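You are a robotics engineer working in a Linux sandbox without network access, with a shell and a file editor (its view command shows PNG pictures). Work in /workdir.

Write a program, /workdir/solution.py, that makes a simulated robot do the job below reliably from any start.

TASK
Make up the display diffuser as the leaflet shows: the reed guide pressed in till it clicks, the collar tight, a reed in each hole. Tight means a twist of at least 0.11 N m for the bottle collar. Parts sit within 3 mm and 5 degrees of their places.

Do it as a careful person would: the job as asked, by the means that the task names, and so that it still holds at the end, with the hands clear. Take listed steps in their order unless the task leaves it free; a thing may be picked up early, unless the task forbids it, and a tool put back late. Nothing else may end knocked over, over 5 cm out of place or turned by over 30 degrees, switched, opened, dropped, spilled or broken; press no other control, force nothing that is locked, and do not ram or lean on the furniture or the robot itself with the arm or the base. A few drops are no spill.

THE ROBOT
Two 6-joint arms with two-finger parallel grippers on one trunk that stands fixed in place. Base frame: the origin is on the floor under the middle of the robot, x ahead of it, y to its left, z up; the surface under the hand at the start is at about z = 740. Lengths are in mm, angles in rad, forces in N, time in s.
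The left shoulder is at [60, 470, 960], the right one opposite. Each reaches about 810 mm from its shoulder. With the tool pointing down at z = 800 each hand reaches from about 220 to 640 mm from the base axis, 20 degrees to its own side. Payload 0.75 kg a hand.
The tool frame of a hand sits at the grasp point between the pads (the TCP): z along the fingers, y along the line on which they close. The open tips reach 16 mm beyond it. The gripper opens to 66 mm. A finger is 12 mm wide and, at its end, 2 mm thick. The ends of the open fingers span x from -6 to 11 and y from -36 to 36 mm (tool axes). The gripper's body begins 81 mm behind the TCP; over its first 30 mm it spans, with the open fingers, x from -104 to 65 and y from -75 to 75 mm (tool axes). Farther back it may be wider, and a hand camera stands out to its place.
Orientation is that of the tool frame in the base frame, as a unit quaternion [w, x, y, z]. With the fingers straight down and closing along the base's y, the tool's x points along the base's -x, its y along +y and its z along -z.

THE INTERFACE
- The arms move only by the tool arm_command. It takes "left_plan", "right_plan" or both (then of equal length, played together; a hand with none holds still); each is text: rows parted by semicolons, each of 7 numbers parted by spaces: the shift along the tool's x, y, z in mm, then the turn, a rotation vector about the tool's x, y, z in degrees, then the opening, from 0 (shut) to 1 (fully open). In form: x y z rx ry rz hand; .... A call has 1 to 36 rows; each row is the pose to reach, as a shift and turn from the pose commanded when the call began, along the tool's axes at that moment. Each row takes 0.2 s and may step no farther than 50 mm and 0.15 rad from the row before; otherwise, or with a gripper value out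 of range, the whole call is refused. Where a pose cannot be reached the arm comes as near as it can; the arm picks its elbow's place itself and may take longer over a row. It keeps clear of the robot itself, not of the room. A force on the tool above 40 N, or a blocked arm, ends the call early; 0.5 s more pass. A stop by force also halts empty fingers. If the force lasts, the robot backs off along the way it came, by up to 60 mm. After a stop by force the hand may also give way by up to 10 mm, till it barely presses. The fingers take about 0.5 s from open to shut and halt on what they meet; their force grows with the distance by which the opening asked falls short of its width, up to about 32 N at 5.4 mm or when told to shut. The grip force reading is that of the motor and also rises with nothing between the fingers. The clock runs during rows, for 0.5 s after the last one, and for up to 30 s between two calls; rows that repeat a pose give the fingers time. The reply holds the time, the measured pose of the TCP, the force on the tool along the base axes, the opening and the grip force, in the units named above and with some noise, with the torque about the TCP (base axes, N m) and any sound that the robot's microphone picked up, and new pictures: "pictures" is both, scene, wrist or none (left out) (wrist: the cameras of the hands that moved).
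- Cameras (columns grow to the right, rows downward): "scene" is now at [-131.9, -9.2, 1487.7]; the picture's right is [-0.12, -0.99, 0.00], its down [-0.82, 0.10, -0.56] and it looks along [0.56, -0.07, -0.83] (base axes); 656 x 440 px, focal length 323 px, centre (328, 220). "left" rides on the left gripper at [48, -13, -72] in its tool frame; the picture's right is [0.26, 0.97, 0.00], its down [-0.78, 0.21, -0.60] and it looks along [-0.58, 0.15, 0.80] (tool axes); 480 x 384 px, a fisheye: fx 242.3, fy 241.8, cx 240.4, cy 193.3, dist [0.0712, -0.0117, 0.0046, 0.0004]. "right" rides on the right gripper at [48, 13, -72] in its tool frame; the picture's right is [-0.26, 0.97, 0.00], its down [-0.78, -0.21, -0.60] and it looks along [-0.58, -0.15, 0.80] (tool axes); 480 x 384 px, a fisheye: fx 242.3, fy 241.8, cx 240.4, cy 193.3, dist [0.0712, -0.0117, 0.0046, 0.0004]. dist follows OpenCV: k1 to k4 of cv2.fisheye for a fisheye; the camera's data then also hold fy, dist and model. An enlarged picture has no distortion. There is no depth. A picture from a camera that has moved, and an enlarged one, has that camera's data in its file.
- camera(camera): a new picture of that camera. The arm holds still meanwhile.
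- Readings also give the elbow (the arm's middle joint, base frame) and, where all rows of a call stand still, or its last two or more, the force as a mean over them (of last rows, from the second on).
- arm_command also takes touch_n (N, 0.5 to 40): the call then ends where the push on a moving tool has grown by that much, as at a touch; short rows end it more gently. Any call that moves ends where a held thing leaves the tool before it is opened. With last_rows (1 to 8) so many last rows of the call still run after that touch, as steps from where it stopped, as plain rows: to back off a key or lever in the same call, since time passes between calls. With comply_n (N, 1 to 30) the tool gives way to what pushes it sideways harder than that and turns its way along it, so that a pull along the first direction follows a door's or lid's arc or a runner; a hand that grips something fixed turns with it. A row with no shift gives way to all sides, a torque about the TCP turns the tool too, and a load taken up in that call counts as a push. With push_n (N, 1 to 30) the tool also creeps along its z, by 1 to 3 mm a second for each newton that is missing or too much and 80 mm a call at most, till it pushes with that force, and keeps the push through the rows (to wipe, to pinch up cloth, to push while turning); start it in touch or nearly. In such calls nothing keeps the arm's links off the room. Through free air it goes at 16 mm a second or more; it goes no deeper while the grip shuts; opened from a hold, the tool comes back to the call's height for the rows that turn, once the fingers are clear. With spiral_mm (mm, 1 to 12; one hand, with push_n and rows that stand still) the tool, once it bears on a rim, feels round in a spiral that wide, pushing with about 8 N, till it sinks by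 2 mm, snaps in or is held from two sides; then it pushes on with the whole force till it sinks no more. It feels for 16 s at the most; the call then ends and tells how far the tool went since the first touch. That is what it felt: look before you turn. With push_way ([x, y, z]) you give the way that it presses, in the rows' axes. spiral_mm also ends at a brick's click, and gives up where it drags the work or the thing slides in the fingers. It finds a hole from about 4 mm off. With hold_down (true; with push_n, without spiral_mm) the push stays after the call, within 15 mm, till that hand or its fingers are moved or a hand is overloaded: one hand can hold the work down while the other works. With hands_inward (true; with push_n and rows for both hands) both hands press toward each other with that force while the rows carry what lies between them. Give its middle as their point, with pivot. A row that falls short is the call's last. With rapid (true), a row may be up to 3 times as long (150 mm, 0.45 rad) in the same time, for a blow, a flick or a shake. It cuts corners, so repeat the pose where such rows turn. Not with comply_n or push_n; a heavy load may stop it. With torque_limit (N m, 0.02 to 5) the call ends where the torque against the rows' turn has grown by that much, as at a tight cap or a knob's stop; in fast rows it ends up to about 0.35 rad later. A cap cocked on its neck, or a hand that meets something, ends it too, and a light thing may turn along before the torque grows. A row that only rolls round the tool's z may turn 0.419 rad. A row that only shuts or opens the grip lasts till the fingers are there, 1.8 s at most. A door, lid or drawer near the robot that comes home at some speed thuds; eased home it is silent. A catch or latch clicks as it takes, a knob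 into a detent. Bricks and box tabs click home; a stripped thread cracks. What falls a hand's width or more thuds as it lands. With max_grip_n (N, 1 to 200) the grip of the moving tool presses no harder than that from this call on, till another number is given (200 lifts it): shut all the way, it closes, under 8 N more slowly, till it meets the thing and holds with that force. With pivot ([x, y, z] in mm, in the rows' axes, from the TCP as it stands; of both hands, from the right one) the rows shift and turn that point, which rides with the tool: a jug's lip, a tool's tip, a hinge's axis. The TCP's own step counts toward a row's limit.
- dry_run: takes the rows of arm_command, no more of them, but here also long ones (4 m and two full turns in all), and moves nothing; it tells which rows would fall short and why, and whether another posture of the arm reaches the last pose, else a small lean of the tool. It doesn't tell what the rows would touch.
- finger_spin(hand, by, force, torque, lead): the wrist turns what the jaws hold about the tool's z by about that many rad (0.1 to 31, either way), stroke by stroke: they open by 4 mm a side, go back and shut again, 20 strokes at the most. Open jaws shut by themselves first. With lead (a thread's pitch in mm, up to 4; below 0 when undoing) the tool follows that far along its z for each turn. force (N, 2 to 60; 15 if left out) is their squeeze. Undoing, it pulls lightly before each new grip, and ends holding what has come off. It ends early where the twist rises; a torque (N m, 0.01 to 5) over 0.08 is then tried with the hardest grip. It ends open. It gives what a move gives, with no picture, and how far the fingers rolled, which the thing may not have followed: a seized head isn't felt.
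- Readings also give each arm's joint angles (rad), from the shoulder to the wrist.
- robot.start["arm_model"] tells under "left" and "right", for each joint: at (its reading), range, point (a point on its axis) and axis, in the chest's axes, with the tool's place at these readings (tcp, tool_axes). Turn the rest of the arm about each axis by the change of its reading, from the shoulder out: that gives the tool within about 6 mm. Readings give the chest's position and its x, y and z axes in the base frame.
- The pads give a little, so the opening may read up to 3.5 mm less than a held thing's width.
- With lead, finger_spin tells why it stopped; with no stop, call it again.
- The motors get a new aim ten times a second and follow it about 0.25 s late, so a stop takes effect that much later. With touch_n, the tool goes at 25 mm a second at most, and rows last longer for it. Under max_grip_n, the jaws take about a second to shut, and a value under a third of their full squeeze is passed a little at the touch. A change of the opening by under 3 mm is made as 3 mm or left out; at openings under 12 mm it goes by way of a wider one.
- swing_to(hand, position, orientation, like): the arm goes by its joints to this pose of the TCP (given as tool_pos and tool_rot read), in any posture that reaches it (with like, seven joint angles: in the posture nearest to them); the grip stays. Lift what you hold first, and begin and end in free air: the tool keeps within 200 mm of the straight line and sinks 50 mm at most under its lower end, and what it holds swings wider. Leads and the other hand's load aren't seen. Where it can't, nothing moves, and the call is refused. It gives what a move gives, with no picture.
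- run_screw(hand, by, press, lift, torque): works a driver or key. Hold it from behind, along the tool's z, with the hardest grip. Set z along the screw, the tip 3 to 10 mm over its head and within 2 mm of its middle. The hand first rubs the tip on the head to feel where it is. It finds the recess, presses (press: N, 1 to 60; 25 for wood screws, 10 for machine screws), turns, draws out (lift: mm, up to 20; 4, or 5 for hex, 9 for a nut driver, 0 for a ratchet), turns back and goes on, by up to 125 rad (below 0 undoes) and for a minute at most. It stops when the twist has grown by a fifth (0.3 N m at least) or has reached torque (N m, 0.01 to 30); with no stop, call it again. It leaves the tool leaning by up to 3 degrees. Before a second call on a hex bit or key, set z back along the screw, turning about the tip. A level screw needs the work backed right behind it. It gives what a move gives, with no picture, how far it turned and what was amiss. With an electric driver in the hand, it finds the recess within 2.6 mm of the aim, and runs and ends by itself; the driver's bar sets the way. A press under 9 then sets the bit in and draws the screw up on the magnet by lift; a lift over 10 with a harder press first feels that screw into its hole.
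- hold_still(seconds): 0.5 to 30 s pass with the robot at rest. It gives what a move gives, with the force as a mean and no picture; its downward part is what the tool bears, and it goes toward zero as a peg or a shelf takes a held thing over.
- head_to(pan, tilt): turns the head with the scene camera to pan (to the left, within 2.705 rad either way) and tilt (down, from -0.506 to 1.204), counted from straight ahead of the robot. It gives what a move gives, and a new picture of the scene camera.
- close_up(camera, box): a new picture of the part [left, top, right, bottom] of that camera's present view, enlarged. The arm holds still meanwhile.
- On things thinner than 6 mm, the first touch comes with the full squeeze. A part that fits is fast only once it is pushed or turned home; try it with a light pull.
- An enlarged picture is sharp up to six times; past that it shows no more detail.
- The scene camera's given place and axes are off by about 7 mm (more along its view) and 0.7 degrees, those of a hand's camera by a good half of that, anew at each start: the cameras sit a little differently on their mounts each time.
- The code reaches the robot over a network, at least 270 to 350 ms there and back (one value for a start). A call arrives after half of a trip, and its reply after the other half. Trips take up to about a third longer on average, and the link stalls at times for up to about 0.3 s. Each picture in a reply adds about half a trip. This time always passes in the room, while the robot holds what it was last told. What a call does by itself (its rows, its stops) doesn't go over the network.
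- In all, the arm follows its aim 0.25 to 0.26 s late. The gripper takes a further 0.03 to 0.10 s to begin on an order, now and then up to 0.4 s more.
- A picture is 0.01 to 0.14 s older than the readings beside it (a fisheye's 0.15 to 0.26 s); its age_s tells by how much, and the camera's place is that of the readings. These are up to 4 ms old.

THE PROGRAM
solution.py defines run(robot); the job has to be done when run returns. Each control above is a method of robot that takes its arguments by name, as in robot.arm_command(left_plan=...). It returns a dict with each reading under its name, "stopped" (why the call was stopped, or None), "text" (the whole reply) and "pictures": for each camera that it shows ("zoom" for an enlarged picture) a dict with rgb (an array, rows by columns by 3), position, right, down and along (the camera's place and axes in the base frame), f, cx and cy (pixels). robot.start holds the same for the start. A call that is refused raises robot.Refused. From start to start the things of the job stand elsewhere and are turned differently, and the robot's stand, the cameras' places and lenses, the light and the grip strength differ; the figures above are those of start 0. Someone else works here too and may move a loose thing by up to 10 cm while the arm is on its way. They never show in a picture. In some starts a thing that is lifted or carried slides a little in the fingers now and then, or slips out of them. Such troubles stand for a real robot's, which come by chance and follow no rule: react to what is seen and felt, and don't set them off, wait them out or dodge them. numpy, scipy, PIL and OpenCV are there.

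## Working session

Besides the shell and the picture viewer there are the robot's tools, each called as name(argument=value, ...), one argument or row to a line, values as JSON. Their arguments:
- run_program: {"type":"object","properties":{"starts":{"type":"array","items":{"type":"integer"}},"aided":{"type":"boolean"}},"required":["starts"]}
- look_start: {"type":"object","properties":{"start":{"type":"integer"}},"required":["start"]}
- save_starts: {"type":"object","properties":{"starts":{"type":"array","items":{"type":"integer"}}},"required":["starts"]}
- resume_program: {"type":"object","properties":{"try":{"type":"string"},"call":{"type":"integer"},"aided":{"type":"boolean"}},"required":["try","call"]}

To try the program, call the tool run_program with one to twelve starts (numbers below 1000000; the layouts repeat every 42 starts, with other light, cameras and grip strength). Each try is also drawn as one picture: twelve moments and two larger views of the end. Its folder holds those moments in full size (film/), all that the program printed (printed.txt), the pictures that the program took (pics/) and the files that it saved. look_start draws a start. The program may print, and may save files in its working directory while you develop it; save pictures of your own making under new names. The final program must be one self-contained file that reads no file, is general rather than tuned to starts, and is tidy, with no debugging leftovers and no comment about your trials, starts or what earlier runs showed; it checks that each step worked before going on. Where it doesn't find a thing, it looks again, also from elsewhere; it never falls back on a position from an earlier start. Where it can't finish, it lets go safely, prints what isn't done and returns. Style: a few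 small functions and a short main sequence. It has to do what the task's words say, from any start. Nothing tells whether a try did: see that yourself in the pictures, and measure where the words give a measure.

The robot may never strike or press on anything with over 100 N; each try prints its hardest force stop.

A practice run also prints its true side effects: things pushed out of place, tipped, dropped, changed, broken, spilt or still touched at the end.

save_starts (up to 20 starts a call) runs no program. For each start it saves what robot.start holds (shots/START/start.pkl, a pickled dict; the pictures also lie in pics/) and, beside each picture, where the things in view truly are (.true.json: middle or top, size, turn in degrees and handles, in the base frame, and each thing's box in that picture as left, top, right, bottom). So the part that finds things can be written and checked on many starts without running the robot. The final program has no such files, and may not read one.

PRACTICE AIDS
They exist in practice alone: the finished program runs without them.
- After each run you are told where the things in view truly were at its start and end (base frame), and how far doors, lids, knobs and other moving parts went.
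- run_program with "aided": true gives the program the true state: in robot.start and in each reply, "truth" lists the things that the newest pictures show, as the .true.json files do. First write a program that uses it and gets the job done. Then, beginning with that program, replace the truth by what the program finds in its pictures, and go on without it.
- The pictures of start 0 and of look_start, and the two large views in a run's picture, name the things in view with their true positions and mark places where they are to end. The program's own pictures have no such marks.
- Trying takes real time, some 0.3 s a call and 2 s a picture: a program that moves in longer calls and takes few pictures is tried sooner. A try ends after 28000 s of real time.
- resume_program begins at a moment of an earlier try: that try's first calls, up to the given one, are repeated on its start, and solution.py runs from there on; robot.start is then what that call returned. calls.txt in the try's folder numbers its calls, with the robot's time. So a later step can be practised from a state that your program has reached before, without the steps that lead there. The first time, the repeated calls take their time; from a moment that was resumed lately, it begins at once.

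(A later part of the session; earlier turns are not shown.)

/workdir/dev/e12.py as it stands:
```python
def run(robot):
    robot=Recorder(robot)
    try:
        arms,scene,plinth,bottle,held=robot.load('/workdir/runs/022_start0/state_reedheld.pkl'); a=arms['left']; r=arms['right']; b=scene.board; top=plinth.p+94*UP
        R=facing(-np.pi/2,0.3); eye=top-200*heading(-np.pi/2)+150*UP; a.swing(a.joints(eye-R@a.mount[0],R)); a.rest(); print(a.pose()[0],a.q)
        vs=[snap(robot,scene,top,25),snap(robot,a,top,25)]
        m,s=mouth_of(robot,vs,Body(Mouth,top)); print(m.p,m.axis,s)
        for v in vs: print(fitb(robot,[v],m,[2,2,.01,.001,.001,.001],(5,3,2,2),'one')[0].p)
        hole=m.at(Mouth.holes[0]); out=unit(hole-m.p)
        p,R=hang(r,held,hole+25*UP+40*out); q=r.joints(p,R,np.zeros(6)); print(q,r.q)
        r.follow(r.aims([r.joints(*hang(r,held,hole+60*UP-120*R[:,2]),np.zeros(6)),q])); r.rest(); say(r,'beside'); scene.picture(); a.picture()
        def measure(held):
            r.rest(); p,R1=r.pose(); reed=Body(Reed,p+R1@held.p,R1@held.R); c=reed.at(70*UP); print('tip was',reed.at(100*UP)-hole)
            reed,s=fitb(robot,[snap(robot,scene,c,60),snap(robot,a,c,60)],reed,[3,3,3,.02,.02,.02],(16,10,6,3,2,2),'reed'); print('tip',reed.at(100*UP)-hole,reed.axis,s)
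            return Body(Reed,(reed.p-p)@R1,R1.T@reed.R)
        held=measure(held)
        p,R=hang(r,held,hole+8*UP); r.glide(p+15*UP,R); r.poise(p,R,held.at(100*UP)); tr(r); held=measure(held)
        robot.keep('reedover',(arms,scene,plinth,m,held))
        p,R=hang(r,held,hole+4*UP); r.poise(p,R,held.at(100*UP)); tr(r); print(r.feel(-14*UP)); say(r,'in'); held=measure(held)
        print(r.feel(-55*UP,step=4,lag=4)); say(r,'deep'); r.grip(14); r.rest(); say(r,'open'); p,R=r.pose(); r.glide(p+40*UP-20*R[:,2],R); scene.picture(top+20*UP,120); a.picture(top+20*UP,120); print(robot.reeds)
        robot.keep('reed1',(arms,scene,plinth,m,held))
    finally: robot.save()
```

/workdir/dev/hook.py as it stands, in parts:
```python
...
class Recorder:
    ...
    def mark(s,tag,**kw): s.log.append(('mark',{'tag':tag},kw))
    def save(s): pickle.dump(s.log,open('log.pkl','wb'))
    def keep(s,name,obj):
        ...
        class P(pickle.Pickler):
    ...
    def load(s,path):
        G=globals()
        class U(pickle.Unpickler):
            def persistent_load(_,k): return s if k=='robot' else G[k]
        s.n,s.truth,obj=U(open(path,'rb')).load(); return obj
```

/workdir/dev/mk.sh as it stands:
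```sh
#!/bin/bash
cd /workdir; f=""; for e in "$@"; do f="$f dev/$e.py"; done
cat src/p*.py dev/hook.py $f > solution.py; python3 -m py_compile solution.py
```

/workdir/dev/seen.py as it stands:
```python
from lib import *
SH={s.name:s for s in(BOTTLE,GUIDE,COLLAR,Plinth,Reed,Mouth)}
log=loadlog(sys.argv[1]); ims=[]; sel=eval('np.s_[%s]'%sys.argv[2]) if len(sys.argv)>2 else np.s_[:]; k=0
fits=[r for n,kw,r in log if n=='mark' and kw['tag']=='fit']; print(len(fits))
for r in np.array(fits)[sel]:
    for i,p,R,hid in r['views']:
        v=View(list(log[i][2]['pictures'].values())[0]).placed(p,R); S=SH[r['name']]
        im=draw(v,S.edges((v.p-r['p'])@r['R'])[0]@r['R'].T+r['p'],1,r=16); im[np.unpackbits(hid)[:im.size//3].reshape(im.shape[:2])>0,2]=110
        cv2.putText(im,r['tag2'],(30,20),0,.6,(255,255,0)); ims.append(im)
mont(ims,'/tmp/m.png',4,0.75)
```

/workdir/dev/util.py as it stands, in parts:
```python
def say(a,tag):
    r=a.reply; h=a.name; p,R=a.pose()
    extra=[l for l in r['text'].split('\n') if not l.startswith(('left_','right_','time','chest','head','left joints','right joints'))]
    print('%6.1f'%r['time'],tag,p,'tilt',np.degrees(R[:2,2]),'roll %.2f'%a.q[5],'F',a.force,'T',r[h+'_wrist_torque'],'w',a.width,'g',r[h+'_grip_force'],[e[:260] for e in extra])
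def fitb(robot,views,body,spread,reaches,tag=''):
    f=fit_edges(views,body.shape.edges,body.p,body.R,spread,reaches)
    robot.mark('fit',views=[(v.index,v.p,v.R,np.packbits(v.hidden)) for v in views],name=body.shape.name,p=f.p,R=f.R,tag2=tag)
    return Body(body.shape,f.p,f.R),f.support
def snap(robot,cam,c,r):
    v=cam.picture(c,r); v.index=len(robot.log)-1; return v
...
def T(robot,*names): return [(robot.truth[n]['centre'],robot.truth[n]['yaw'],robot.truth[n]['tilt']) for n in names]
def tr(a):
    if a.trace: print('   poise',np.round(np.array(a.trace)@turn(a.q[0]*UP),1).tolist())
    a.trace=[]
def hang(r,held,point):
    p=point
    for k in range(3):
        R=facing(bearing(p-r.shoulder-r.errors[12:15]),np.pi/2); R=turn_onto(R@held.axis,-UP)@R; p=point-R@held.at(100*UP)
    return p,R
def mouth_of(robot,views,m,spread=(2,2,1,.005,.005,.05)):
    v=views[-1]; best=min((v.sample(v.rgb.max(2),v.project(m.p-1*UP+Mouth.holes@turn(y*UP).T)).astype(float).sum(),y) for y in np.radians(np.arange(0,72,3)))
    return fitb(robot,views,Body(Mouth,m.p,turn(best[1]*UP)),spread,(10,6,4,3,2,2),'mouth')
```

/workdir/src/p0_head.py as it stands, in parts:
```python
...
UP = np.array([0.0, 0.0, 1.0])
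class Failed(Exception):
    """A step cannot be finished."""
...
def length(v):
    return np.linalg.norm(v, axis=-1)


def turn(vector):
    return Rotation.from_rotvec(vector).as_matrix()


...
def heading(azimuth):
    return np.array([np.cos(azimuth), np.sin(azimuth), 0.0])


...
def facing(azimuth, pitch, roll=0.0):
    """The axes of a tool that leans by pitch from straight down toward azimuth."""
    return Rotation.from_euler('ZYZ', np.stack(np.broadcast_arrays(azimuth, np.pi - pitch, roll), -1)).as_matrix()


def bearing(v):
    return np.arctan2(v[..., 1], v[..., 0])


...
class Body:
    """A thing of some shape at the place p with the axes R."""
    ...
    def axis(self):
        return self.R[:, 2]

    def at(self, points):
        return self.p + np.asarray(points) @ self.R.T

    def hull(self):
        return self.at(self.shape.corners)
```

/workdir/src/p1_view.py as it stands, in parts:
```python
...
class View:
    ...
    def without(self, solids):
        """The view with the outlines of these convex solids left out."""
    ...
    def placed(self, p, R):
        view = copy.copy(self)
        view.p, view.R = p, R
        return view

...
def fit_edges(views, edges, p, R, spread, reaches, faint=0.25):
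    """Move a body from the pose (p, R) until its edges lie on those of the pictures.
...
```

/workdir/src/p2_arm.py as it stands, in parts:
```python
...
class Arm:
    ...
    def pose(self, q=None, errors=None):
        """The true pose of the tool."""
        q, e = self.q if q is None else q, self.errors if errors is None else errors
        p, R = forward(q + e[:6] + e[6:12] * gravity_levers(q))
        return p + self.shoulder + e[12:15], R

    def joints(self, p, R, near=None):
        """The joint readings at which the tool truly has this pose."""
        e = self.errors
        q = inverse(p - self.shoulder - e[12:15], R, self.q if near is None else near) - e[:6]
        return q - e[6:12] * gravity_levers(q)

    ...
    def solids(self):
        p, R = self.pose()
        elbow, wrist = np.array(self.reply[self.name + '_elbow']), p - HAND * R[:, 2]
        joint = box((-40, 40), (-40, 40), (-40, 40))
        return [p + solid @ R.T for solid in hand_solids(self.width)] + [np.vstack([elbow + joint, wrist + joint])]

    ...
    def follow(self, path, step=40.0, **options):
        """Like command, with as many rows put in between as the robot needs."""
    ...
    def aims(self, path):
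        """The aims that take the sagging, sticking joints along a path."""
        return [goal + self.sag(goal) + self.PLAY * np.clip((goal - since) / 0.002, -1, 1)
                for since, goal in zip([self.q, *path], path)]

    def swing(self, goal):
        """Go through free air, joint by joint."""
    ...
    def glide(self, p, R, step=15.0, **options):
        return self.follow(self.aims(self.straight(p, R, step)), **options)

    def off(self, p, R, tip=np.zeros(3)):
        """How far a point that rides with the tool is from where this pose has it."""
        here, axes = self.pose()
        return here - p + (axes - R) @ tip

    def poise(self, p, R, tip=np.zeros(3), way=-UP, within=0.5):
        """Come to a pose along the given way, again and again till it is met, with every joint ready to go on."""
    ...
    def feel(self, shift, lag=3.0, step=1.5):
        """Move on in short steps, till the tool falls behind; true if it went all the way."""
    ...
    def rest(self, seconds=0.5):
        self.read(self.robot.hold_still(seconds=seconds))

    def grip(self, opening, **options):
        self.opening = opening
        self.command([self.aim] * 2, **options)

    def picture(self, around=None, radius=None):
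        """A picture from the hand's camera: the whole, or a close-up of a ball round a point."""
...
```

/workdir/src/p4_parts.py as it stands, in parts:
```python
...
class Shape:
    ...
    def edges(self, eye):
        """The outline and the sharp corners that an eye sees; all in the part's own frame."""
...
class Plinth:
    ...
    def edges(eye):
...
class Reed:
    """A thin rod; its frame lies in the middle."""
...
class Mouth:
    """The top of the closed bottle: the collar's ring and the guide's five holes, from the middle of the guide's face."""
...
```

View /tmp/m.png

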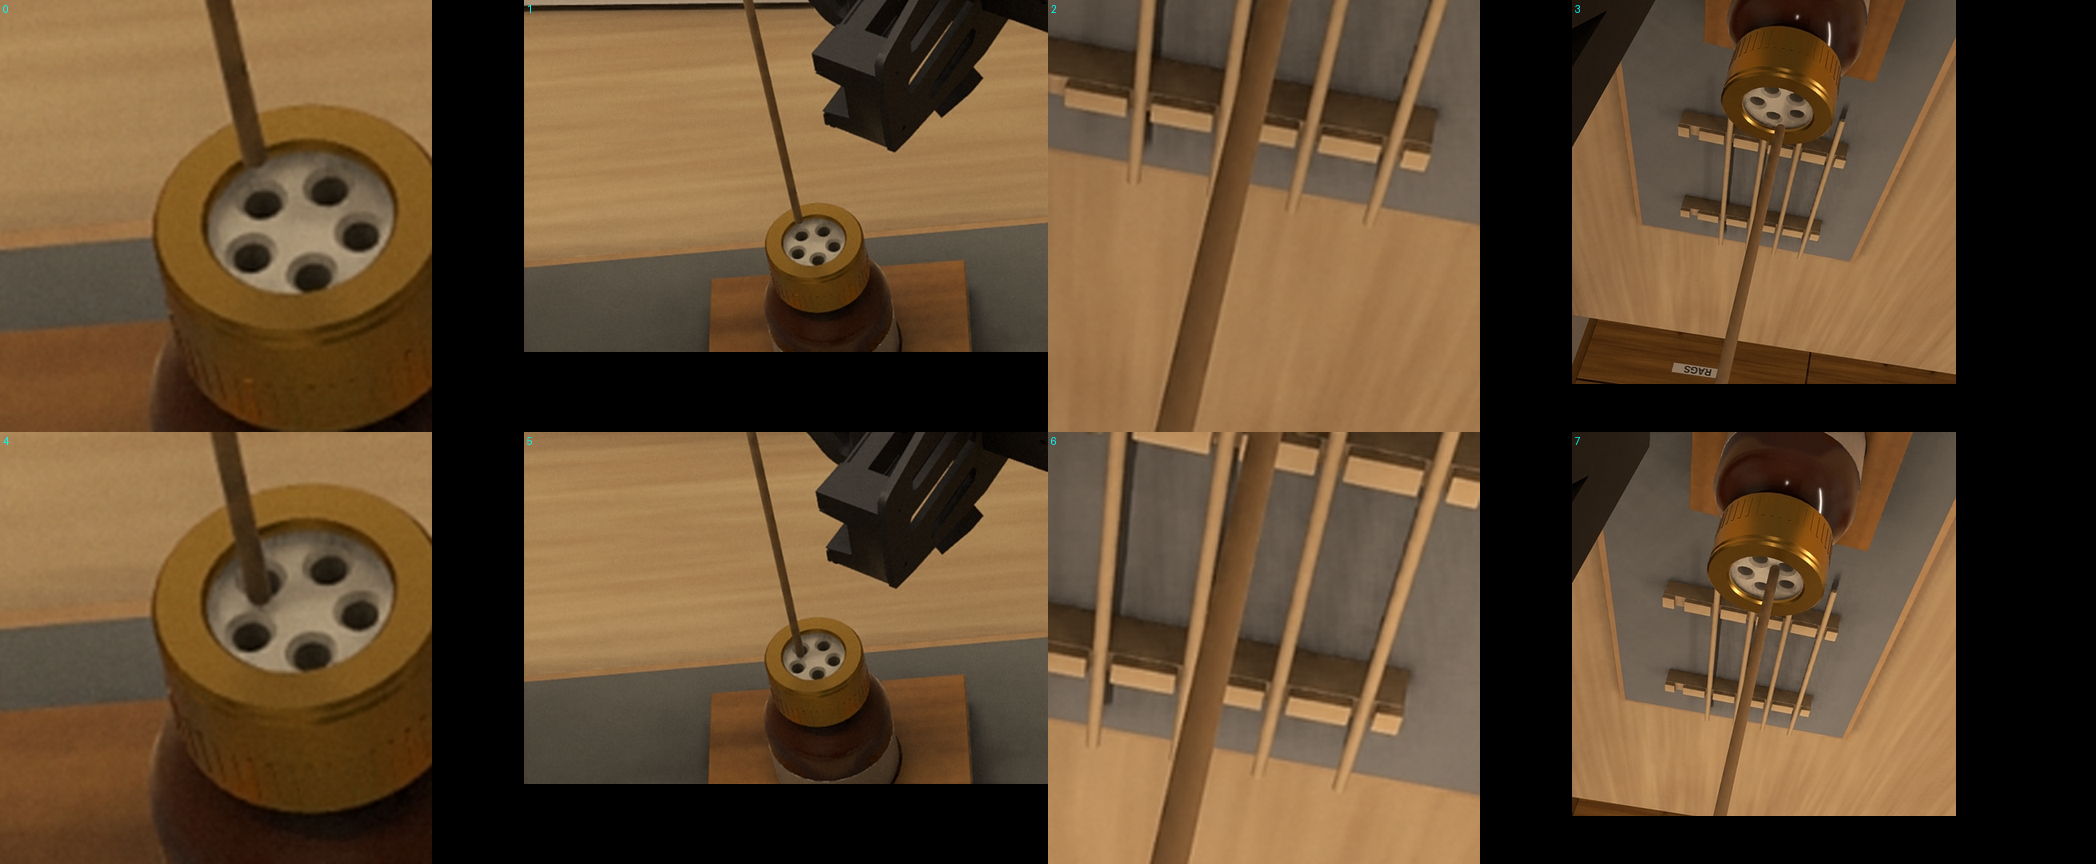

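```bash
cd /workdir; cat dev/e11.py dev/e10.py dev/e9.py dev/e8.py; cat runs/022_start0/printed.txt | tail -12
```

```text
def run(robot):
    robot=Recorder(robot); rng=np.random.default_rng(2)
    try:
        arms,scene=robot.load('/workdir/runs/012_start0/state_cal.pkl'); b=scene.board; a=arms['left']
        R=facing(bearing(b.seat-a.shoulder),0); p=b.seat+150*UP
        a.swing(a.joints(p,R)); a.rest(); base=a.aim.copy()
        for roll in (0,0.025,0.08):
          for i in range(50):
            aim=base+rng.uniform(-1,1,size=6)*[.008,.018,.014,.006,.007,0]
            a.command([aim+[0,0,0,0,0,roll],aim])
    finally: robot.save()
def lower(robot,a,scene,held,target,point,local,depth,rad,roll=0,others=()):
    """point: local point of target; local: point of held"""
    for k in range(6):
        bias=-0.5*heading(bearing(target.p-a.shoulder))
        for it in range(2):
            p,R=pose_for(a,held,target.at(point)+3*UP+bias,local,roll); a.settle(p,R,0.6)
            held,target=gap(robot,a,scene,held,target,rad,others)
        p,R=pose_for(a,held,target.at(point)+3*UP+bias,local,roll); a.settle(p,R,0.6); aim=a.aim.copy(); d=a.droop.copy()
        ok=True
        for z in depth:
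            shove(a,p-(3+z)*UP,R); pp,RR=a.pose(); print(k,z,'bottom',pp+RR@held.at(local)-target.at(point),a.force)
            if pp[2]>p[2]-3-z+2.5 and z!=depth[-1]: ok=False; break
        if ok: return held,target
        a.command([aim]); a.droop=d; a.rest()
def run(robot):
    robot=Recorder(robot)
    try:
        arms,scene=setup(robot,('left','right')); b=scene.board; a=arms['left']; plinth=Body(Plinth,b.seat)
        robot.keep('cal',(arms,scene))
        held=grab(robot,a,b,BOTTLE,'diffuser bottle',-3)
        p,R=pose_for(a,held,plinth.p+40*UP,-43*UP); a.glide(p,R)
        held,plinth=lower(robot,a,scene,held,plinth,17*UP,-43*UP,(7,12,18),75)
        p,R=a.pose(); a.grip(66); a.glide(np.r_[p[:2],900],R); a.rest()
        bottle,s=fitb(robot,[snap(robot,a,plinth.p+43*UP,70).without(a.solids())],Body(BOTTLE,plinth.p+43*UP),[2,2,1,.01,.01,.01],(8,5,3,2,2),'seated'); print(bottle.p,T(robot,'diffuser bottle','teak plinth'))
        a.glide(np.r_[p[:2],950],R)
        robot.keep('bottle',(arms,scene,plinth,bottle))
        held=grab(robot,a,b,GUIDE,'reed guide',11+3.5)
        p,R=pose_for(a,held,bottle.p+70*UP,-7.5*UP); a.glide(p+20*UP,R); a.glide(p,R)
        robot.keep('guideheld',(arms,scene,plinth,bottle,held))
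        held,bottle=lower(robot,a,scene,held,bottle,43*UP,-7.5*UP,(2,5),45)
        print(T(robot,'reed guide')); say(a,'set'); scene.picture(bottle.p+43*UP,40)
        robot.keep('guideset',(arms,scene,plinth,bottle,held))
        for n in (5,10,15,20,25):
            a.command([a.aim]*8,push_n=n); say(a,'push %d'%n); scene.picture(bottle.p+43*UP,40); print(T(robot,'reed guide','diffuser bottle','teak plinth'))
    finally: robot.save()
def run(robot):
    robot=Recorder(robot); rng=np.random.default_rng(0); np.set_printoptions(precision=1)
    try:
        a=Arm(robot,'left'); p0=np.array([390,70,900.]); R0=facing(-0.88,0.0)
        a.swing(a.joints(p0,R0)); a.glide(p0+5,R0); base=a.aim.copy(); a.rest(); q0=a.q.copy()
        def show(tag): print(tag,(a.q-q0)*1000,a.pose()[0]-p0-5)
        for s in (1,2,4,8,15): a.rest(s); show('creep %d'%s)
        for k in range(5):
            a.command([base+0.03*np.array([1,-1,1,1,1,1])]*3+[base]*3); show('same side'); a.rest(); show('   rest')
        for k in range(5):
            kick=rng.normal(0,0.02,6); amp=np.linspace(2.0,0.3,16)*(-1)**np.arange(16)
            a.command([base+kick]*2+[base+x*a.PLAY for x in np.repeat(amp,2)]+[base]*2); a.rest(); show('degauss2')
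        for k in range(5):
            kick=rng.normal(0,0.02,6); amp=np.linspace(2.5,0.3,24)*(-1)**np.arange(24)
            a.command([base+kick]*2+[base+x*a.PLAY for x in amp]+[base]*2); a.rest(); show('degauss1')
        for k in range(6):
            a.command([base+1e-4*(k%2)]); a.rest(); show('tiny')
        for j in (0,1,2,4):
            aim=base.copy(); out=[]
            for sg in (1,-1):
                for k in range(8):
                    aim[j]+=sg*a.PLAY[j]*0.5; a.command([aim]); out.append((a.q-q0)*1000)
            print('stair',j); print(np.array(out).T)
    finally: robot.save()
def fitb(robot,views,body,spread,reaches,tag=''):
    f=fit_edges(views,body.shape.edges,body.p,body.R,spread,reaches)
    robot.mark('fit',views=[(v.index,v.p,v.R,np.packbits(v.hidden)) for v in views],name=body.shape.name,p=f.p,R=f.R,tag2=tag)
    return Body(body.shape,f.p,f.R),f.support
def snap(robot,cam,c,r):
    v=cam.picture(c,r); v.index=len(robot.log)-1; return v
def gap(robot,a,scene,held,target,rad=75,others=()):
    """held part's pose with both views anchored on the target"""
    a.rest(); p,R=a.pose(); part=Body(held.shape,p+R@held.p,R@held.R); views=[]; sh=[]
    for cam in (scene,a):
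        v=snap(robot,cam,(part.p+target.p)/2,rad).without(a.solids())
        t,s=fitb(robot,[v.without([part.hull(),*others])],target,[2,2,1,.002,.002,.01],(8,5,3,2,2),'anchor'); sh.append(t.p-target.p)
        views.append(v.placed(v.p-sh[-1],v.R))
    part2,s=fitb(robot,views,Body(part.shape,part.p-sh[1],part.R),[2,2,2,.03,.03,.03],(8,5,3,2,2),'held')
    print('  gap: anchors',*sh,'part',part2.p-target.p,np.degrees(part2.axis[:2]),'%.2f'%s)
    return Body(part.shape,(part2.p+sh[1]-p)@R,R.T@part2.R),Body(target.shape,target.p+sh[1],target.R)
def grab(robot,a,b,S,name,dz,roll=0):
    while True:
        c=np.array(robot.truth[name]['centre']); R=facing(bearing(c-a.shoulder),0,roll); off=dz*UP-2.5*R[:,0]; top=c[2]+S.height/2+16+25
        a.swing(a.joints(np.r_[c[:2],950],R)); a.glide(np.r_[c[:2],top],R); a.rest()
        part,s=fitb(robot,[snap(robot,a,c,1.25*np.hypot(S.radius,S.height/2)).without(a.solids()[:2])],Body(S,c),[3,3,1,.01,.01,.01],(16,10,6,3,2,2),'before'); g=part.p+off
        a.settle(np.r_[g[:2],top-20],R); a.glide(g,R,step=8); a.settle(g,R,1.2); say(a,'at')
        a.grip(0); a.rest(); say(a,'shut'); p,R1=a.pose(); held=Body(S,(part.p-p)@R1,R1.T@part.R); held.p[1]=0
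        a.glide(np.r_[g[:2],g[2]+40],R) and a.glide(np.r_[g[:2],910],R); a.rest(); say(a,'lifted')
        if a.width>10: return held
        a.grip(66); a.glide(np.r_[g[:2],950],R); robot.camera(camera='scene')
def pose_for(a,held,point,local,roll=0):
    R=facing(bearing(point-a.shoulder),0,roll); R=turn_onto(R@held.axis,UP)@R
    return point-R@held.at(local),R
def shove(a,p,R,step=2,**kw):
    d=a.droop.copy(); a.glide(p,R,step=step,**kw); a.droop=d; a.rest()
def T(robot,*names): return [(robot.truth[n]['centre'],robot.truth[n]['yaw'],robot.truth[n]['tilt']) for n in names]
def run(robot):
    robot=Recorder(robot); rng=np.random.default_rng(1)
    try:
        arms,scene=setup(robot); b=scene.board; a=arms['left']; plinth=Body(Plinth,b.seat)
        held=grab(robot,a,b,BOTTLE,'diffuser bottle',-3)
        p,R=pose_for(a,held,plinth.p+40*UP,-43*UP); a.glide(p,R)
        for k,off in enumerate([(0,0),(0,0),(0,0),(1,0),(0,1),(-1,0),(0,-1),(1.5,1.5),(-1.5,1.5),(3,0),(0,-3)]):
            for it in range(2):
                p,R=pose_for(a,held,plinth.p+[*off,20],-43*UP); a.settle(p,R,0.6)
                held,plinth=gap(robot,a,scene,held,plinth)
            p,R=pose_for(a,held,plinth.p+[*off,20],-43*UP); a.settle(p,R,0.6); aim=a.aim.copy(); d=a.droop.copy()
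            for z in (10,14,19):
                shove(a,p-z*UP,R); pp,RR=a.pose(); print(off,z,'bottom',pp+RR@held.at(-43*UP)-plinth.p,a.force)
                if pp[2]>p[2]-z+2.5: break
            gap(robot,a,scene,held,plinth); print(T(robot,'diffuser bottle','teak plinth'))
            a.command([aim]); a.droop=d; a.rest()
            if a.width<10: break
    finally: robot.save()
    self.read(self.robot.swing_to(hand=self.name, position=(p + self.shoulder).tolist(), orientation=[w, x, y, z],
              ~~~~~~~~~~~~~~~~~~~^^^^^^^^^^^^^^^^^^^^^^^^^^^^^^^^^^^^^^^^^^^^^^^^^^^^^^^^^^^^^^^^^^^^^^^^^^^^^^^^^
                                  like=np.insert(aim * self.signs, 2, 0).tolist()))
                                  ^^^^^^^^^^^^^^^^^^^^^^^^^^^^^^^^^^^^^^^^^^^^^^^^
  File "solution.py", line 706, in f
    r=getattr(s.r,name)(**kw); s.n+=1; s.log.append((name,kw,dict(r))); s.note(r); return r
    return self._answer()
           ~~~~~~~~~~~~^^
Refused: it found no way there; nothing moved
```

```bash
cd /workdir; sed -n '/^def run/,$p' runs/022_start0/solution.py; cat runs/022_start0/printed.txt | cut -c1-250 | head -60; sed -n '/^def run/,$p' runs/021_start0/solution.py
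```

```text
def run(robot):
    robot=Recorder(robot)
    try:
        arms,scene,plinth,bottle=robot.load('/workdir/runs/021_start0/state_stroke3.pkl'); a=arms['left']; r=arms['right']; b=scene.board; robot.n=566
        a.read(robot.start); a.aim=a.q+a.sag(a.q); a.grip(56); p,R=a.pose(); a.glide(p+70*UP,R); top=plinth.p+94*UP; a.grip(66)
        R=facing(bearing(top-a.shoulder),0); a.swing(a.joints(p+70*UP,R)); a.rest(); snap(robot,a,top,25); robot.mark('cam',pose=a.camera_pose())
        az=bearing(top-a.shoulder)-0.25; R=facing(az,0.26); eye=top-216*heading(az)+125*UP; a.swing(a.joints(eye-R@a.mount[0],R)); a.rest(); a.picture(); snap(robot,a,top,25); robot.mark('cam',pose=a.camera_pose()); scene.picture(top,25)
        robot.keep('watch',(arms,scene,plinth,bottle))
        g=b.at(-44,-280,761.5); R=np.column_stack([[0,1,0],[1,0,0],[0,0,-1.]]); r.swing(r.joints(g+130*UP,R,np.zeros(6))); r.grip(30); r.glide(g+50*UP,R); r.rest(); r.picture(); print(r.q)
        reed,s=fitb(robot,[snap(robot,r,g+[0,15,0],45).without(r.solids()[:2])],Body(Reed,b.at(-44,-190,761.5),turn([-np.pi/2,0,0])),[3,5,.3,.002,.002,.02],(24,16,10,6,3,2,2),'reed'); print(reed.p,reed.axis,s)
        g=reed.at(-90*UP)+11*UP-3*R[:,0]; r.grip(18); r.glide(g+12*UP,R); r.poise(g,R,within=.8); tr(r); r.grip(0); r.rest(); say(r,'shut'); p,R1=r.pose(); held=Body(Reed,(reed.p-p)@R1,R1.T@reed.R); print(held.p,held.axis)
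        r.picture(); r.glide(g+40*UP,R); r.picture(); r.glide(g+240*UP,R); say(r,'up'); scene.picture()
        robot.keep('reedheld',(arms,scene,plinth,bottle,held))
        R=facing(bearing(top-r.shoulder),np.pi/2); p=top+130*UP-R@held.at(100*UP); r.swing(r.joints(p-80*R[:,2],R,np.zeros(6))); print(r.q); r.glide(p,R); r.rest(); scene.picture(); a.picture(); r.picture()
        robot.keep('reedover',(arms,scene,plinth,bottle,held))
        r.glide(p-120*UP,R); r.rest(); p,R1=r.pose(); reed=Body(Reed,p+R1@held.p,R1@held.R); print(reed.at(100*UP)-top)
        fitb(robot,[snap(robot,scene,top+30*UP,60),snap(robot,a,top+30*UP,60)],reed,[3,3,3,.02,.02,.02],(24,16,10,6,3,2,2),'reed')
    finally: robot.save()
KEPT watch at call 577 t 791.0
[0.7  0.32 2.05 0.06 0.75 2.25]
[ 334.59 -140.37  761.52] [-0.  1. -0.] 0.5324675324675324
   poise [[-0.0, -0.1, -0.4]]
 810.1 shut [ 335.   -233.4   772.05] tilt [-0.13 -0.03] roll 2.25 F [-1.  -0.4  4.1] T [0.05, 0.02, -0.03] w 2.2 g 32.1 []
[93.04 -0.31 10.47] [ 1. -0. -0.]
 816.9 up [ 335.3  -235.   1012.94] tilt [ 0.1 -0.1] roll 2.26 F [ 1.3 -0.1 -3.3] T [0.08, -0.02, -0.01] w 2.2 g 32.3 []
KEPT reedheld at call 593 t 816.9
Traceback (most recent call last):
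  File "solution.py", line 810, in run
    R=facing(bearing(top-r.shoulder),np.pi/2); p=top+130*UP-R@held.at(100*UP); r.swing(r.joints(p-80*R[:,2],R,np.zeros(6))); print(r.q); r.glide(p,R); r.rest(); scene.picture(); a.picture(); r.picture()
                                                                               ~~~~~~~^^^^^^^^^^^^^^^^^^^^^^^^^^^^^^^^^^^^^
  File "solution.py", line 400, in swing
    self.read(self.robot.swing_to(hand=self.name, position=(p + self.shoulder).tolist(), orientation=[w, x, y, z],
              ~~~~~~~~~~~~~~~~~~~^^^^^^^^^^^^^^^^^^^^^^^^^^^^^^^^^^^^^^^^^^^^^^^^^^^^^^^^^^^^^^^^^^^^^^^^^^^^^^^^^
  File "solution.py", line 706, in f
    r=getattr(s.r,name)(**kw); s.n+=1; s.log.append((name,kw,dict(r))); s.note(r); return r
Refused: it found no way there; nothing moved
def run(robot):
    robot=Recorder(robot)
    try:
        arms,scene,plinth,bottle,held=robot.load('/workdir/runs/018_start0/state_collarset.pkl'); a=arms['left']; b=scene.board
        def show(tag): say(a,tag); scene.picture(bottle.p+30*UP,70); print('    ',T(robot,'bottle collar','diffuser bottle','teak plinth'))
        def load(n):
            p,R=a.pose()
            for k in range(3): a.bear(n/3,p)
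        def stroke(by,centre,pitch=3.0,**kw):
            p,R=forward(a.aim); c=p+R@centre; path=[a.aim]
            for s in np.linspace(0,by,int(by/0.13)+2)[1:]:
                Q=turn(s*R[:,2]); path.append(inverse(c+Q@(p-c)-s/6.283*pitch*UP,Q@R,path[-1]))
            return a.follow(path[1:],**kw)
        load(5); stroke(2.5,held.p,torque_limit=.15); show('first')
        for k in range(7):
            p,R=a.pose(); a.ease(); a.grip(52); 
            R=facing(bearing(bottle.p-a.shoulder),0,-2.4); a.glide(p+25*UP,a.pose()[1]); a.follow(a.aims([a.joints(p+25*UP,R)])); a.rest()
            c,s=fitb(robot,[snap(robot,a,p-13*UP,40).without(a.solids())],Body(COLLAR,np.r_[plinth.p[:2],p[2]-14]),[2,2,2,.02,.02,.02],(12,8,5,3,2,2),'collar'); print('collar',c.p,np.degrees(c.axis[:2]),s)
            a.glide(c.p+18*UP,R); a.poise(c.p+13*UP,R); tr(a); a.grip(0); show('gripped'); load(12); say(a,'loaded'); robot.keep('stroke%d'%k,(arms,scene,plinth,bottle))
            ok=stroke(4.8,np.zeros(3),torque_limit=.15); show('stroke')
            if not ok: break
    finally: robot.save()
```

```bash
cd /workdir; cat > dev/e13.py <<'E'
def rgap(robot,r,cams,held,m,standing,spread,reaches):
    r.rest(); p,R=r.pose(); reed=Body(Reed,p+R@held.p,R@held.R); views=[]; sh=[]
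    hulls=[s.hull() for s in standing]
    for cam in cams:
        v=snap(robot,cam,(m.p+reed.at(100*UP))/2+12*UP,45).without(hulls)
        t,s=fitb(robot,[v.without([reed.hull()])],m,[1.5,1.5,.3,.001,.001,.02],(8,5,3,2,2),'anchor'); sh.append(t.p-m.p); views.append(v.placed(v.p-sh[-1],v.R))
    Tip=type('Tip',(),dict(name='reed',edges=staticmethod(lambda eye:(lambda P,Tn:(P[:200]-100*UP,Tn[:200]))(*Reed.edges(eye+100*UP)))))
    f=fit_edges(views,Tip.edges,reed.at(100*UP),reed.R,spread,reaches); reed2=Body(Reed,f.p-100*f.R[:,2],f.R)
    robot.mark('fit',views=[(v.index,v.p,v.R,np.packbits(v.hidden)) for v in views],name='reed',p=reed2.p,R=reed2.R,tag2='reed')
    print('   anchors',*sh,'tip moved',f.p-reed.at(100*UP),'axis',np.degrees(reed2.axis[:2]),'%.2f'%f.support,f.count)
    return Body(Reed,(reed2.p-p)@R,R.T@reed2.R)
def pickreed(robot,r,b,x):
  while True:
    g=b.at(x,-280,761.5); R=np.column_stack([[0,1,0],[1,0,0],[0,0,-1.]]); r.follow(r.aims([r.joints(g+250*UP,R,np.zeros(6))])); r.grip(18); r.glide(g+50*UP,R); r.rest()
    reed,s=fitb(robot,[snap(robot,r,g+[0,15,0],45).without(r.solids()[:2])],Body(Reed,b.at(x,-190,761.5),turn([-np.pi/2,0,0])),[3,5,.3,.002,.002,.02],(24,16,10,6,3,2,2),'reed'); print(reed.p,reed.axis,s)
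    g=reed.at(-100*UP)+11*UP+2*R[:,0]; r.glide(g+12*UP,R); r.poise(g,R,within=.8); r.trace=[]; r.grip(0); r.rest(); p,R1=r.pose(); held=Body(Reed,(reed.p-p)@R1,R1.T@reed.R); print(held.p,held.axis)
    r.glide(g+40*UP,R); r.glide(g+240*UP,R); say(r,'up')
    if r.width>1: return held
    raise Failed('slip')
def run(robot):
    robot=Recorder(robot); t0=time.time()
    try:
        arms,scene,plinth,bottle,held=robot.load('/workdir/runs/022_start0/state_reedheld.pkl'); a=arms['left']; r=arms['right']; b=scene.board; top=plinth.p+94*UP
        R=facing(-np.pi/2,0.3); eye=top-200*heading(-np.pi/2)+150*UP; a.swing(a.joints(eye-R@a.mount[0],R)); a.rest()
        m,s=mouth_of(robot,[snap(robot,scene,top,25),snap(robot,a,top,25)],Body(Mouth,top)); print(m.p,m.axis,s)
        d=heading(bearing(top-r.shoulder)); holes=sorted(m.at(Mouth.holes),key=lambda h:-h@d); standing=[]; tip=100*UP
        for k,(hole,drop) in enumerate(zip(holes,(3,12,12,20,12))):
            if k: held=pickreed(robot,r,b,-44+22*k)
            spot=m.p+[-22,-22,25]
            r.follow(r.aims([r.joints(*hang(r,held,spot+40*UP-100*d),np.zeros(6)),r.joints(*hang(r,held,spot),np.zeros(6))])); say(r,'beside')
            held=rgap(robot,r,(scene,a),held,m,standing,[3,3,.01,.02,.02,.02],(24,16,10,6,3,2,2))
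            r.glide(*hang(r,held,hole+15*UP))
            for attempt in range(6):
                r.poise(*hang(r,held,hole+6*UP),held.at(tip)); tr(r)
                held=rgap(robot,r,(scene,a),held,m,standing,[1,1,.01,.005,.005,.005],(5,3,2,2)); p,R=hang(r,held,hole+6*UP); o=r.off(p,R,held.at(tip)); print('   off',o)
                if length(o[:2])>0.5: r.poise(p,R,held.at(tip)); tr(r)
                ok=r.feel(-16*UP); print('   feel',ok,r.off(p,R,held.at(tip))+6*UP)
                if ok: break
                rgap(robot,r,(scene,a),held,m,standing,[1,1,.01,.005,.005,.005],(5,3,2,2))
            else: raise Failed('lodged')
            p,R=hang(r,held,hole-(90-drop)*UP); r.glide(p,R,step=6); r.rest(); say(r,'deep'); print('   off',r.off(p,R,held.at(tip))); scene.picture(top+50*UP,90); print('  held',[(o['centre'],o['tilt']) for o in robot.reeds if o['tilt']<45])
            r.grip(14); r.rest(); r.glide(p+25*UP-10*d,R); r.glide(p+60*UP-100*d,R); scene.picture(top+50*UP,90); a.picture(top+50*UP,90); print('  REEDS',[(o['centre'],o['tilt']) for o in robot.reeds if o['tilt']<45],T(robot,'diffuser bottle'),'real %.0f'%(time.time()-t0))
            standing.append(Body(Reed,hole+10*UP))
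            robot.keep('reed%d'%k,(arms,scene,plinth,m,standing))
        robot.hold_still(seconds=30); scene.picture(top+50*UP,90); print('  REEDS',[(o['centre'],o['tilt']) for o in robot.reeds if o['tilt']<45])
    finally: robot.save()
E
bash dev/mk.sh e5 util e13
```

```text
(no output)
```

resume_program(
  try="022_start0",
  call=593,
  aided=true,
)

```text
start 0: the program ran to its end; ended at 1322 s after 266 calls; force stops 0; side effects: none; picture: runs/024_start0/film.png
truly, at the start (base frame, mm): diffuser bottle middle [420.0, 200.0, 792.0], turned -90.0 degrees; diffuser reed middle [336.0, -140.0, 762.0], turned -180.0 degrees; diffuser reed middle [358.0, -140.0, 762.0], turned -180.0 degrees; diffuser reed middle [380.0, -140.0, 762.0], turned -180.0 degrees; diffuser reed middle [402.0, -140.0, 762.0], turned -180.0 degrees; diffuser reed middle [424.0, -140.0, 762.0], turned -180.0 degrees; reed guide middle [355.0, 200.0, 756.0], turned -56.0 degrees; bottle collar middle [411.0, 271.0, 761.0], turned 16.0 degrees; diffuser parts board middle [380.0, 50.0, 751.0], turned -90.0 degrees; teak plinth middle [390.0, 70.0, 761.0], turned -90.0 degrees
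truly, at the end (base frame, mm): diffuser bottle middle [389.0, 74.0, 798.0], turned -156.0 degrees; diffuser reed middle [393.0, 79.0, 860.0], turned 57.0 degrees; diffuser reed middle [383.0, 82.0, 860.0], turned 59.0 degrees; diffuser reed middle [398.0, 71.0, 860.0], turned 58.0 degrees; diffuser reed middle [380.0, 74.0, 860.0], turned 59.0 degrees; diffuser reed middle [390.0, 67.0, 860.0], turned 58.0 degrees; reed guide middle [389.0, 74.0, 842.0], turned -118.0 degrees; bottle collar middle [389.0, 74.0, 840.0], turned 154.0 degrees; teak plinth middle [389.0, 73.0, 761.0], turned -91.0 degrees; diffuser parts board middle [380.0, 50.0, 751.0], turned -90.0 degrees; diffuser leaflet middle [733.0, 41.0, 873.0], turned -95.0 degrees
-0.47 -2.06]
   poise [[-1.6, -0.8, -3.1], [0.1, 1.0, 0.5], [0.7, 0.4, 1.2], [-0.5, 0.4, -0.1]]
   feel True [-0.01 -0.35 -9.73]
1147.0 deep [376.75  63.91 978.2 ] tilt [29.29 49.24] roll -0.01 F [-0.4  0.5  0.1] T [-0.09, 0.07, 0.02] w 2.2 g 32.0 []
   off [-0.86 -0.61 -0.62]
  held [([393.0, 79.0, 860.0], 2), ([383.0, 81.0, 860.0], 2), ([398.0, 71.0, 860.0], 1), ([381.0, 72.0, 878.0], 0)]
  REEDS [([393.0, 79.0, 860.0], 2), ([383.0, 81.0, 860.0], 2), ([398.0, 71.0, 860.0], 1), ([382.0, 74.0, 860.0], 2)] [([389.0, 74.0, 798.0], -156.0, 0)] real 311
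KEPT reed3 at call 781 t 1155.7
[ 422.39 -140.84  761.51] [-0.01  1.   -0.  ] 0.5064935064935064
[98.07 -1.69 10.42] [ 1.   -0.01  0.  ]
1193.3 up [ 424.17 -240.45 1010.36] tilt [0.08 0.12] roll 2.11 F [ 0.6  0.6 -2.3] T [0.01, -0.05, 0.01] w 2.2 g 31.9 []
1206.5 beside [ 361.35   39.91 1072.5 ] tilt [29.12 49.34] roll 0.00 F [-1.6 -2.6  0.1] T [-0.11, 0.06, 0.04] w 2.2 g 32.1 []
   anchors [ 0.19  0.1  -0.07] [ 0.4  -0.27 -0.06] tip moved [-0.88  2.46  0.  ] axis [0.05 1.28] 0.54 164
   poise [[-1.8, -0.7, -2.1], [-0.2, -0.1, -0.5]]
   anchors [ 0.19  0.15 -0.08] [ 0.29 -0.58 -0.32] tip moved [-0.12 -0.24 -0.  ] axis [-0.18  0.12] 0.13 87
   off [-0.24 -0.54 -0.76]
   poise [[-1.0, -0.6, -3.3], [-1.5, -2.6, 0.6], [0.0, 0.9, -0.2], [0.1, 1.1, 1.0], [0.4, 1.7, -0.1], [0.3, -1.1, -0.2], [-1.2, -0.5, 0.6], [0.5, 0.4, 0.1]]
   feel False [ 0.93  1.87 -0.04]
   anchors [ 0.29  0.24 -0.08] [ 0.39 -0.51 -0.39] tip moved [-0.23  0.07  0.  ] axis [0.15 0.48] 0.40 94
   poise [[-0.9, -1.2, -1.7], [-0.4, -0.4, -0.2], [-0.5, -1.3, -1.2], [-0.2, -1.0, -1.5], [0.7, 0.7, 1.2], [-0.2, -1.0, -0.0], [-0.1, -0.2, -0.1]]
   anchors [ 0.26  0.2  -0.1 ] [ 0.38 -0.44 -0.24] tip moved [0.35 0.49 0.  ] axis [ 0.7  -0.24] 0.16 92
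   off [ 0.44  0.2  -0.45]
   feel True [ -0.22   0.08 -11.7 ]
1281.1 deep [384.03  59.81 970.46] tilt [29.8  48.89] roll -0.00 F [ 0.2 -0.5  2.1] T [-0.12, 0.04, 0.01] w 2.2 g 31.9 []
   off [-1.9  -0.66 -0.75]
  held [([393.0, 79.0, 860.0], 2), ([383.0, 82.0, 860.0], 2), ([398.0, 71.0, 860.0], 1), ([382.0, 74.0, 860.0], 2), ([387.0, 67.0, 870.0], 1)]
  REEDS [([393.0, 79.0, 860.0], 2), ([383.0, 82.0, 860.0], 2), ([398.0, 71.0, 860.0], 1), ([380.0, 74.0, 860.0], 2), ([390.0, 67.0, 860.0], 2)] [([389.0, 74.0, 798.0], -156.0, 0)] real 435
KEPT reed4 at call 857 t 1289.7
  REEDS [([393.0, 79.0, 860.0], 2), ([383.0, 82.0, 860.0], 2), ([398.0, 71.0, 860.0], 1), ([380.0, 74.0, 860.0], 2), ([390.0, 67.0, 860.0], 2)]
```

```bash
cd /workdir; cat runs/024_start0/printed.txt | cut -c1-230 | head -70; python3 dev/seen.py 024_start0 -12:
```

```text
[389.02  73.61 850.85] [ 0. -0.  1.] 0.5564924114671164
 834.1 beside [ 360.74   43.39 1067.55] tilt [29.05 49.39] roll -0.01 F [-1.9 -3.4  0.3] T [0.08, -0.03, -0.01] w 2.2 g 32.2 []
   anchors [-0.03  0.07 -0.18] [-0.14 -0.34 -0.23] tip moved [-0.52  0.05 -0.  ] axis [0.09 0.17] 0.59 164
   poise [[-1.4, -0.4, -2.2], [0.4, 1.2, 0.2], [-0.6, 0.7, -1.5], [-0.1, -0.9, 0.6], [0.1, -0.5, -0.5]]
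   anchors [ 0.03  0.1  -0.21] [-0.12 -0.33 -0.09] tip moved [-0.25  0.19 -0.  ] axis [ 0.38 -0.15] 0.56 174
   off [ 0.24 -0.31 -0.96]
   feel True [  1.25   1.08 -10.21]
 869.2 deep [390.57  71.23 957.39] tilt [29.92 48.86] roll -0.01 F [0.1 0.3 2.7] T [-0.11, 0.06, 0.02] w 2.2 g 31.8 []
   off [0.34 1.14 0.5 ]
  held [([395.0, 80.0, 860.0], 0)]
  REEDS [([394.0, 81.0, 860.0], 1)] [([389.0, 74.0, 798.0], -157.0, 0)] real 66
KEPT reed0 at call 632 t 878.2
[ 356.5  -140.48  761.51] [-0.01  1.   -0.  ] 0.5
[97.95 -0.56 11.33] [ 1.   -0.01 -0.  ]
 910.5 up [ 358.31 -239.4  1012.54] tilt [-0.02  0.09] roll 2.20 F [-1.  -0.8 -2.3] T [0.06, -0.03, 0.04] w 2.2 g 32.8 []
 922.9 beside [ 362.87   40.58 1071.16] tilt [29.4  49.18] roll -0.01 F [-1.9 -3.9  1.8] T [-0.07, 0.03, 0.0] w 2.2 g 32.2 []
   anchors [ 0.11  0.13 -0.17] [ 0.19 -0.45 -0.24] tip moved [-2.77 -1.36  0.  ] axis [-1.34 -0.29] 0.54 156
   poise [[-1.0, -2.6, -2.3], [1.1, 0.4, 0.4], [0.0, 1.7, 0.3], [0.1, 1.4, -1.3], [-0.9, -0.2, -0.7], [-0.8, 0.0, -0.5]]
   anchors [ 0.18  0.15 -0.19] [ 0.38 -0.23 -0.06] tip moved [-0.27  0.07 -0.  ] axis [0.69 0.08] 0.76 121
   off [-0.62 -0.51 -0.77]
   poise [[-1.8, 2.1, -3.9], [0.6, 0.7, 1.6], [0.8, -1.7, 0.2], [1.0, -0.1, 0.6], [0.5, -0.2, 0.8]]
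   feel True [ 0.04 -1.19 -9.76]
 971.8 deep [381.12  71.28 970.92] tilt [29.35 49.21] roll -0.02 F [ 0.1 -0.1  2.2] T [-0.06, 0.09, 0.01] w 2.2 g 32.4 []
   off [ 0.48 -1.59  0.12]
  held [([393.0, 79.0, 860.0], 2), ([386.0, 80.0, 870.0], 0)]
  REEDS [([395.0, 77.0, 860.0], 2), ([383.0, 82.0, 860.0], 2)] [([389.0, 74.0, 798.0], -157.0, 0)] real 156
KEPT reed1 at call 686 t 980.5
[ 378.68 -140.76  761.52] [-0.  1. -0.] 0.5324675324675324
[97.79 -0.02 10.77] [ 1. -0. -0.]
1013.2 up [ 378.58 -240.1  1012.07] tilt [-0.01  0.19] roll 2.17 F [ 1.  -0.9 -2.2] T [-0.03, -0.06, -0.01] w 2.2 g 31.9 []
1025.9 beside [ 362.92   40.25 1071.52] tilt [29.32 49.22] roll -0.02 F [-2.9 -3.5  0. ] T [-0.09, 0.1, 0.03] w 2.2 g 31.8 []
   anchors [ 0.1   0.12 -0.15] [ 0.32 -0.33 -0.12] tip moved [-1.87 -1.26  0.  ] axis [-0.1  -0.61] 0.68 162
   poise [[-1.0, 1.6, -2.6], [-1.1, -0.1, -0.3], [-0.8, -1.0, 0.2], [0.5, 0.0, 0.7]]
   anchors [ 0.14  0.17 -0.15] [ 0.27 -0.43 -0.18] tip moved [0.08 0.18 0.  ] axis [0.21 0.06] 0.79 138
   off [0.44 0.21 0.24]
   feel True [ 1.3   1.31 -9.55]
1058.6 deep [391.94  61.8  970.53] tilt [30.31 48.62] roll -0.01 F [-0.6  0.5  1.7] T [-0.06, 0.05, 0.05] w 2.2 g 32.2 []
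   off [-0.58  1.2  -0.06]
  held [([395.0, 77.0, 860.0], 2), ([383.0, 82.0, 860.0], 2), ([396.0, 70.0, 870.0], 0)]
  REEDS [([393.0, 79.0, 860.0], 2), ([386.0, 83.0, 860.0], 2), ([396.0, 69.0, 860.0], 1)] [([389.0, 74.0, 798.0], -156.0, 0)] real 229
KEPT reed2 at call 733 t 1067.5
[ 400.6  -140.92  761.53] [-0.  1. -0.] 0.5324675324675324
[98.02 -0.16  9.36] [ 1. -0. -0.]
1097.3 up [ 401.7  -239.5  1010.78] tilt [-0.12 -0.11] roll 2.14 F [-0.4  0.2 -2.2] T [0.02, -0.09, -0.02] w 2.2 g 31.8 []
1110.3 beside [ 364.1    41.4  1072.62] tilt [29.41 49.17] roll -0.02 F [-2.4 -3.   0.2] T [-0.01, 0.02, 0.0] w 2.2 g 31.8 []
   anchors [ 0.18  0.12 -0.11] [ 0.36 -0.27 -0.08] tip moved [-1.02 -1.63  0.  ] axis [ 0.7  -0.49] 0.65 161
   poise [[-1.6, -0.5, -1.4], [-0.2, -0.4, -1.7]]
   anchors [ 0.19  0.19 -0.07] [ 0.39 -0.28 -0.04] tip moved [-0.77  0.1   0.  ] axis [-0.97  0.07] 0.90 93
   off [-0.6  -0.47 -2.06]
   poise [[-1.6, -0.8, -3.1], [0.1, 1.0, 0.5], [0.7, 0.4, 1.2], [-0.5, 0.4, -0.1]]
   feel True [-0.01 -0.35 -9.73]
1147.0 deep [376.75  63.91 978.2 ] tilt [29.29 49.24] roll -0.01 F [-0.4  0.5  0.1] T [-0.09, 0.07, 0.02] w 2.2 g 32.0 []
   off [-0.86 -0.61 -0.62]
  held [([393.0, 79.0, 860.0], 2), ([383.0, 81.0, 860.0], 2), ([398.0, 71.0, 860.0], 1), ([381.0, 72.0, 878.0], 0)]
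  REEDS [([393.0, 79.0, 860.0], 2), ([383.0, 81.0, 860.0], 2), ([398.0, 71.0, 860.0], 1), ([382.0, 74.0, 860.0], 2)] [([389.0, 74.0, 798.0], -156.0, 0)] real 311
KEPT reed3 at call 781 t 1155.7
[ 422.39 -140.84  761.51] [-0.01  1.   -0.  ] 0.5064935064935064
[98.07 -1.69 10.42] [ 1.   -0.01  0.  ]
1193.3 up [ 424.17 -240.45 1010.36] tilt [0.08 0.12] roll 2.11 F [ 0.6  0.6 -2.3] T [0.01, -0.05, 0.01] w 2.2 g 31.9 []
1206.5 beside [ 361.35   39.91 1072.5 ] tilt [29.12 49.34] roll 0.00 F [-1.6 -2.6  0.1] T [-0.11, 0.06, 0.04] w 2.2 g 32.1 []
   anchors [ 0.19  0.1  -0.07] [ 0.4  -0.27 -0.06] tip moved [-0.88  2.46  0.  ] axis [0.05 1.28] 0.54 164
   poise [[-1.8, -0.7, -2.1], [-0.2, -0.1, -0.5]]
   anchors [ 0.19  0.15 -0.08] [ 0.29 -0.58 -0.32] tip moved [-0.12 -0.24 -0.  ] axis [-0.18  0.12] 0.13 87
   off [-0.24 -0.54 -0.76]
   poise [[-1.0, -0.6, -3.3], [-1.5, -2.6, 0.6], [0.0, 0.9, -0.2], [0.1, 1.1, 1.0], [0.4, 1.7, -0.1], [0.3, -1.1, -0.2], [-1.2, -0.5, 0.6], [0.5, 0.4, 0.1]]
   feel False [ 0.93  1.87 -0.04]
   anchors [ 0.29  0.24 -0.08] [ 0.39 -0.51 -0.39] tip moved [-0.23  0.07  0.  ] axis [0.15 0.48] 0.40 94
   poise [[-0.9, -1.2, -1.7], [-0.4, -0.4, -0.2], [-0.5, -1.3, -1.2], [-0.2, -1.0, -1.5], [0.7, 0.7, 1.2], [-0.2, -1.0, -0.0], [-0.1, -0.2, -0.1]]
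   anchors [ 0.26  0.2  -0.1 ] [ 0.38 -0.44 -0.24] tip moved [0.35 0.49 0.  ] axis [ 0.7  -0.24] 0.16 92
   off [ 0.44  0.2  -0.45]
41
```

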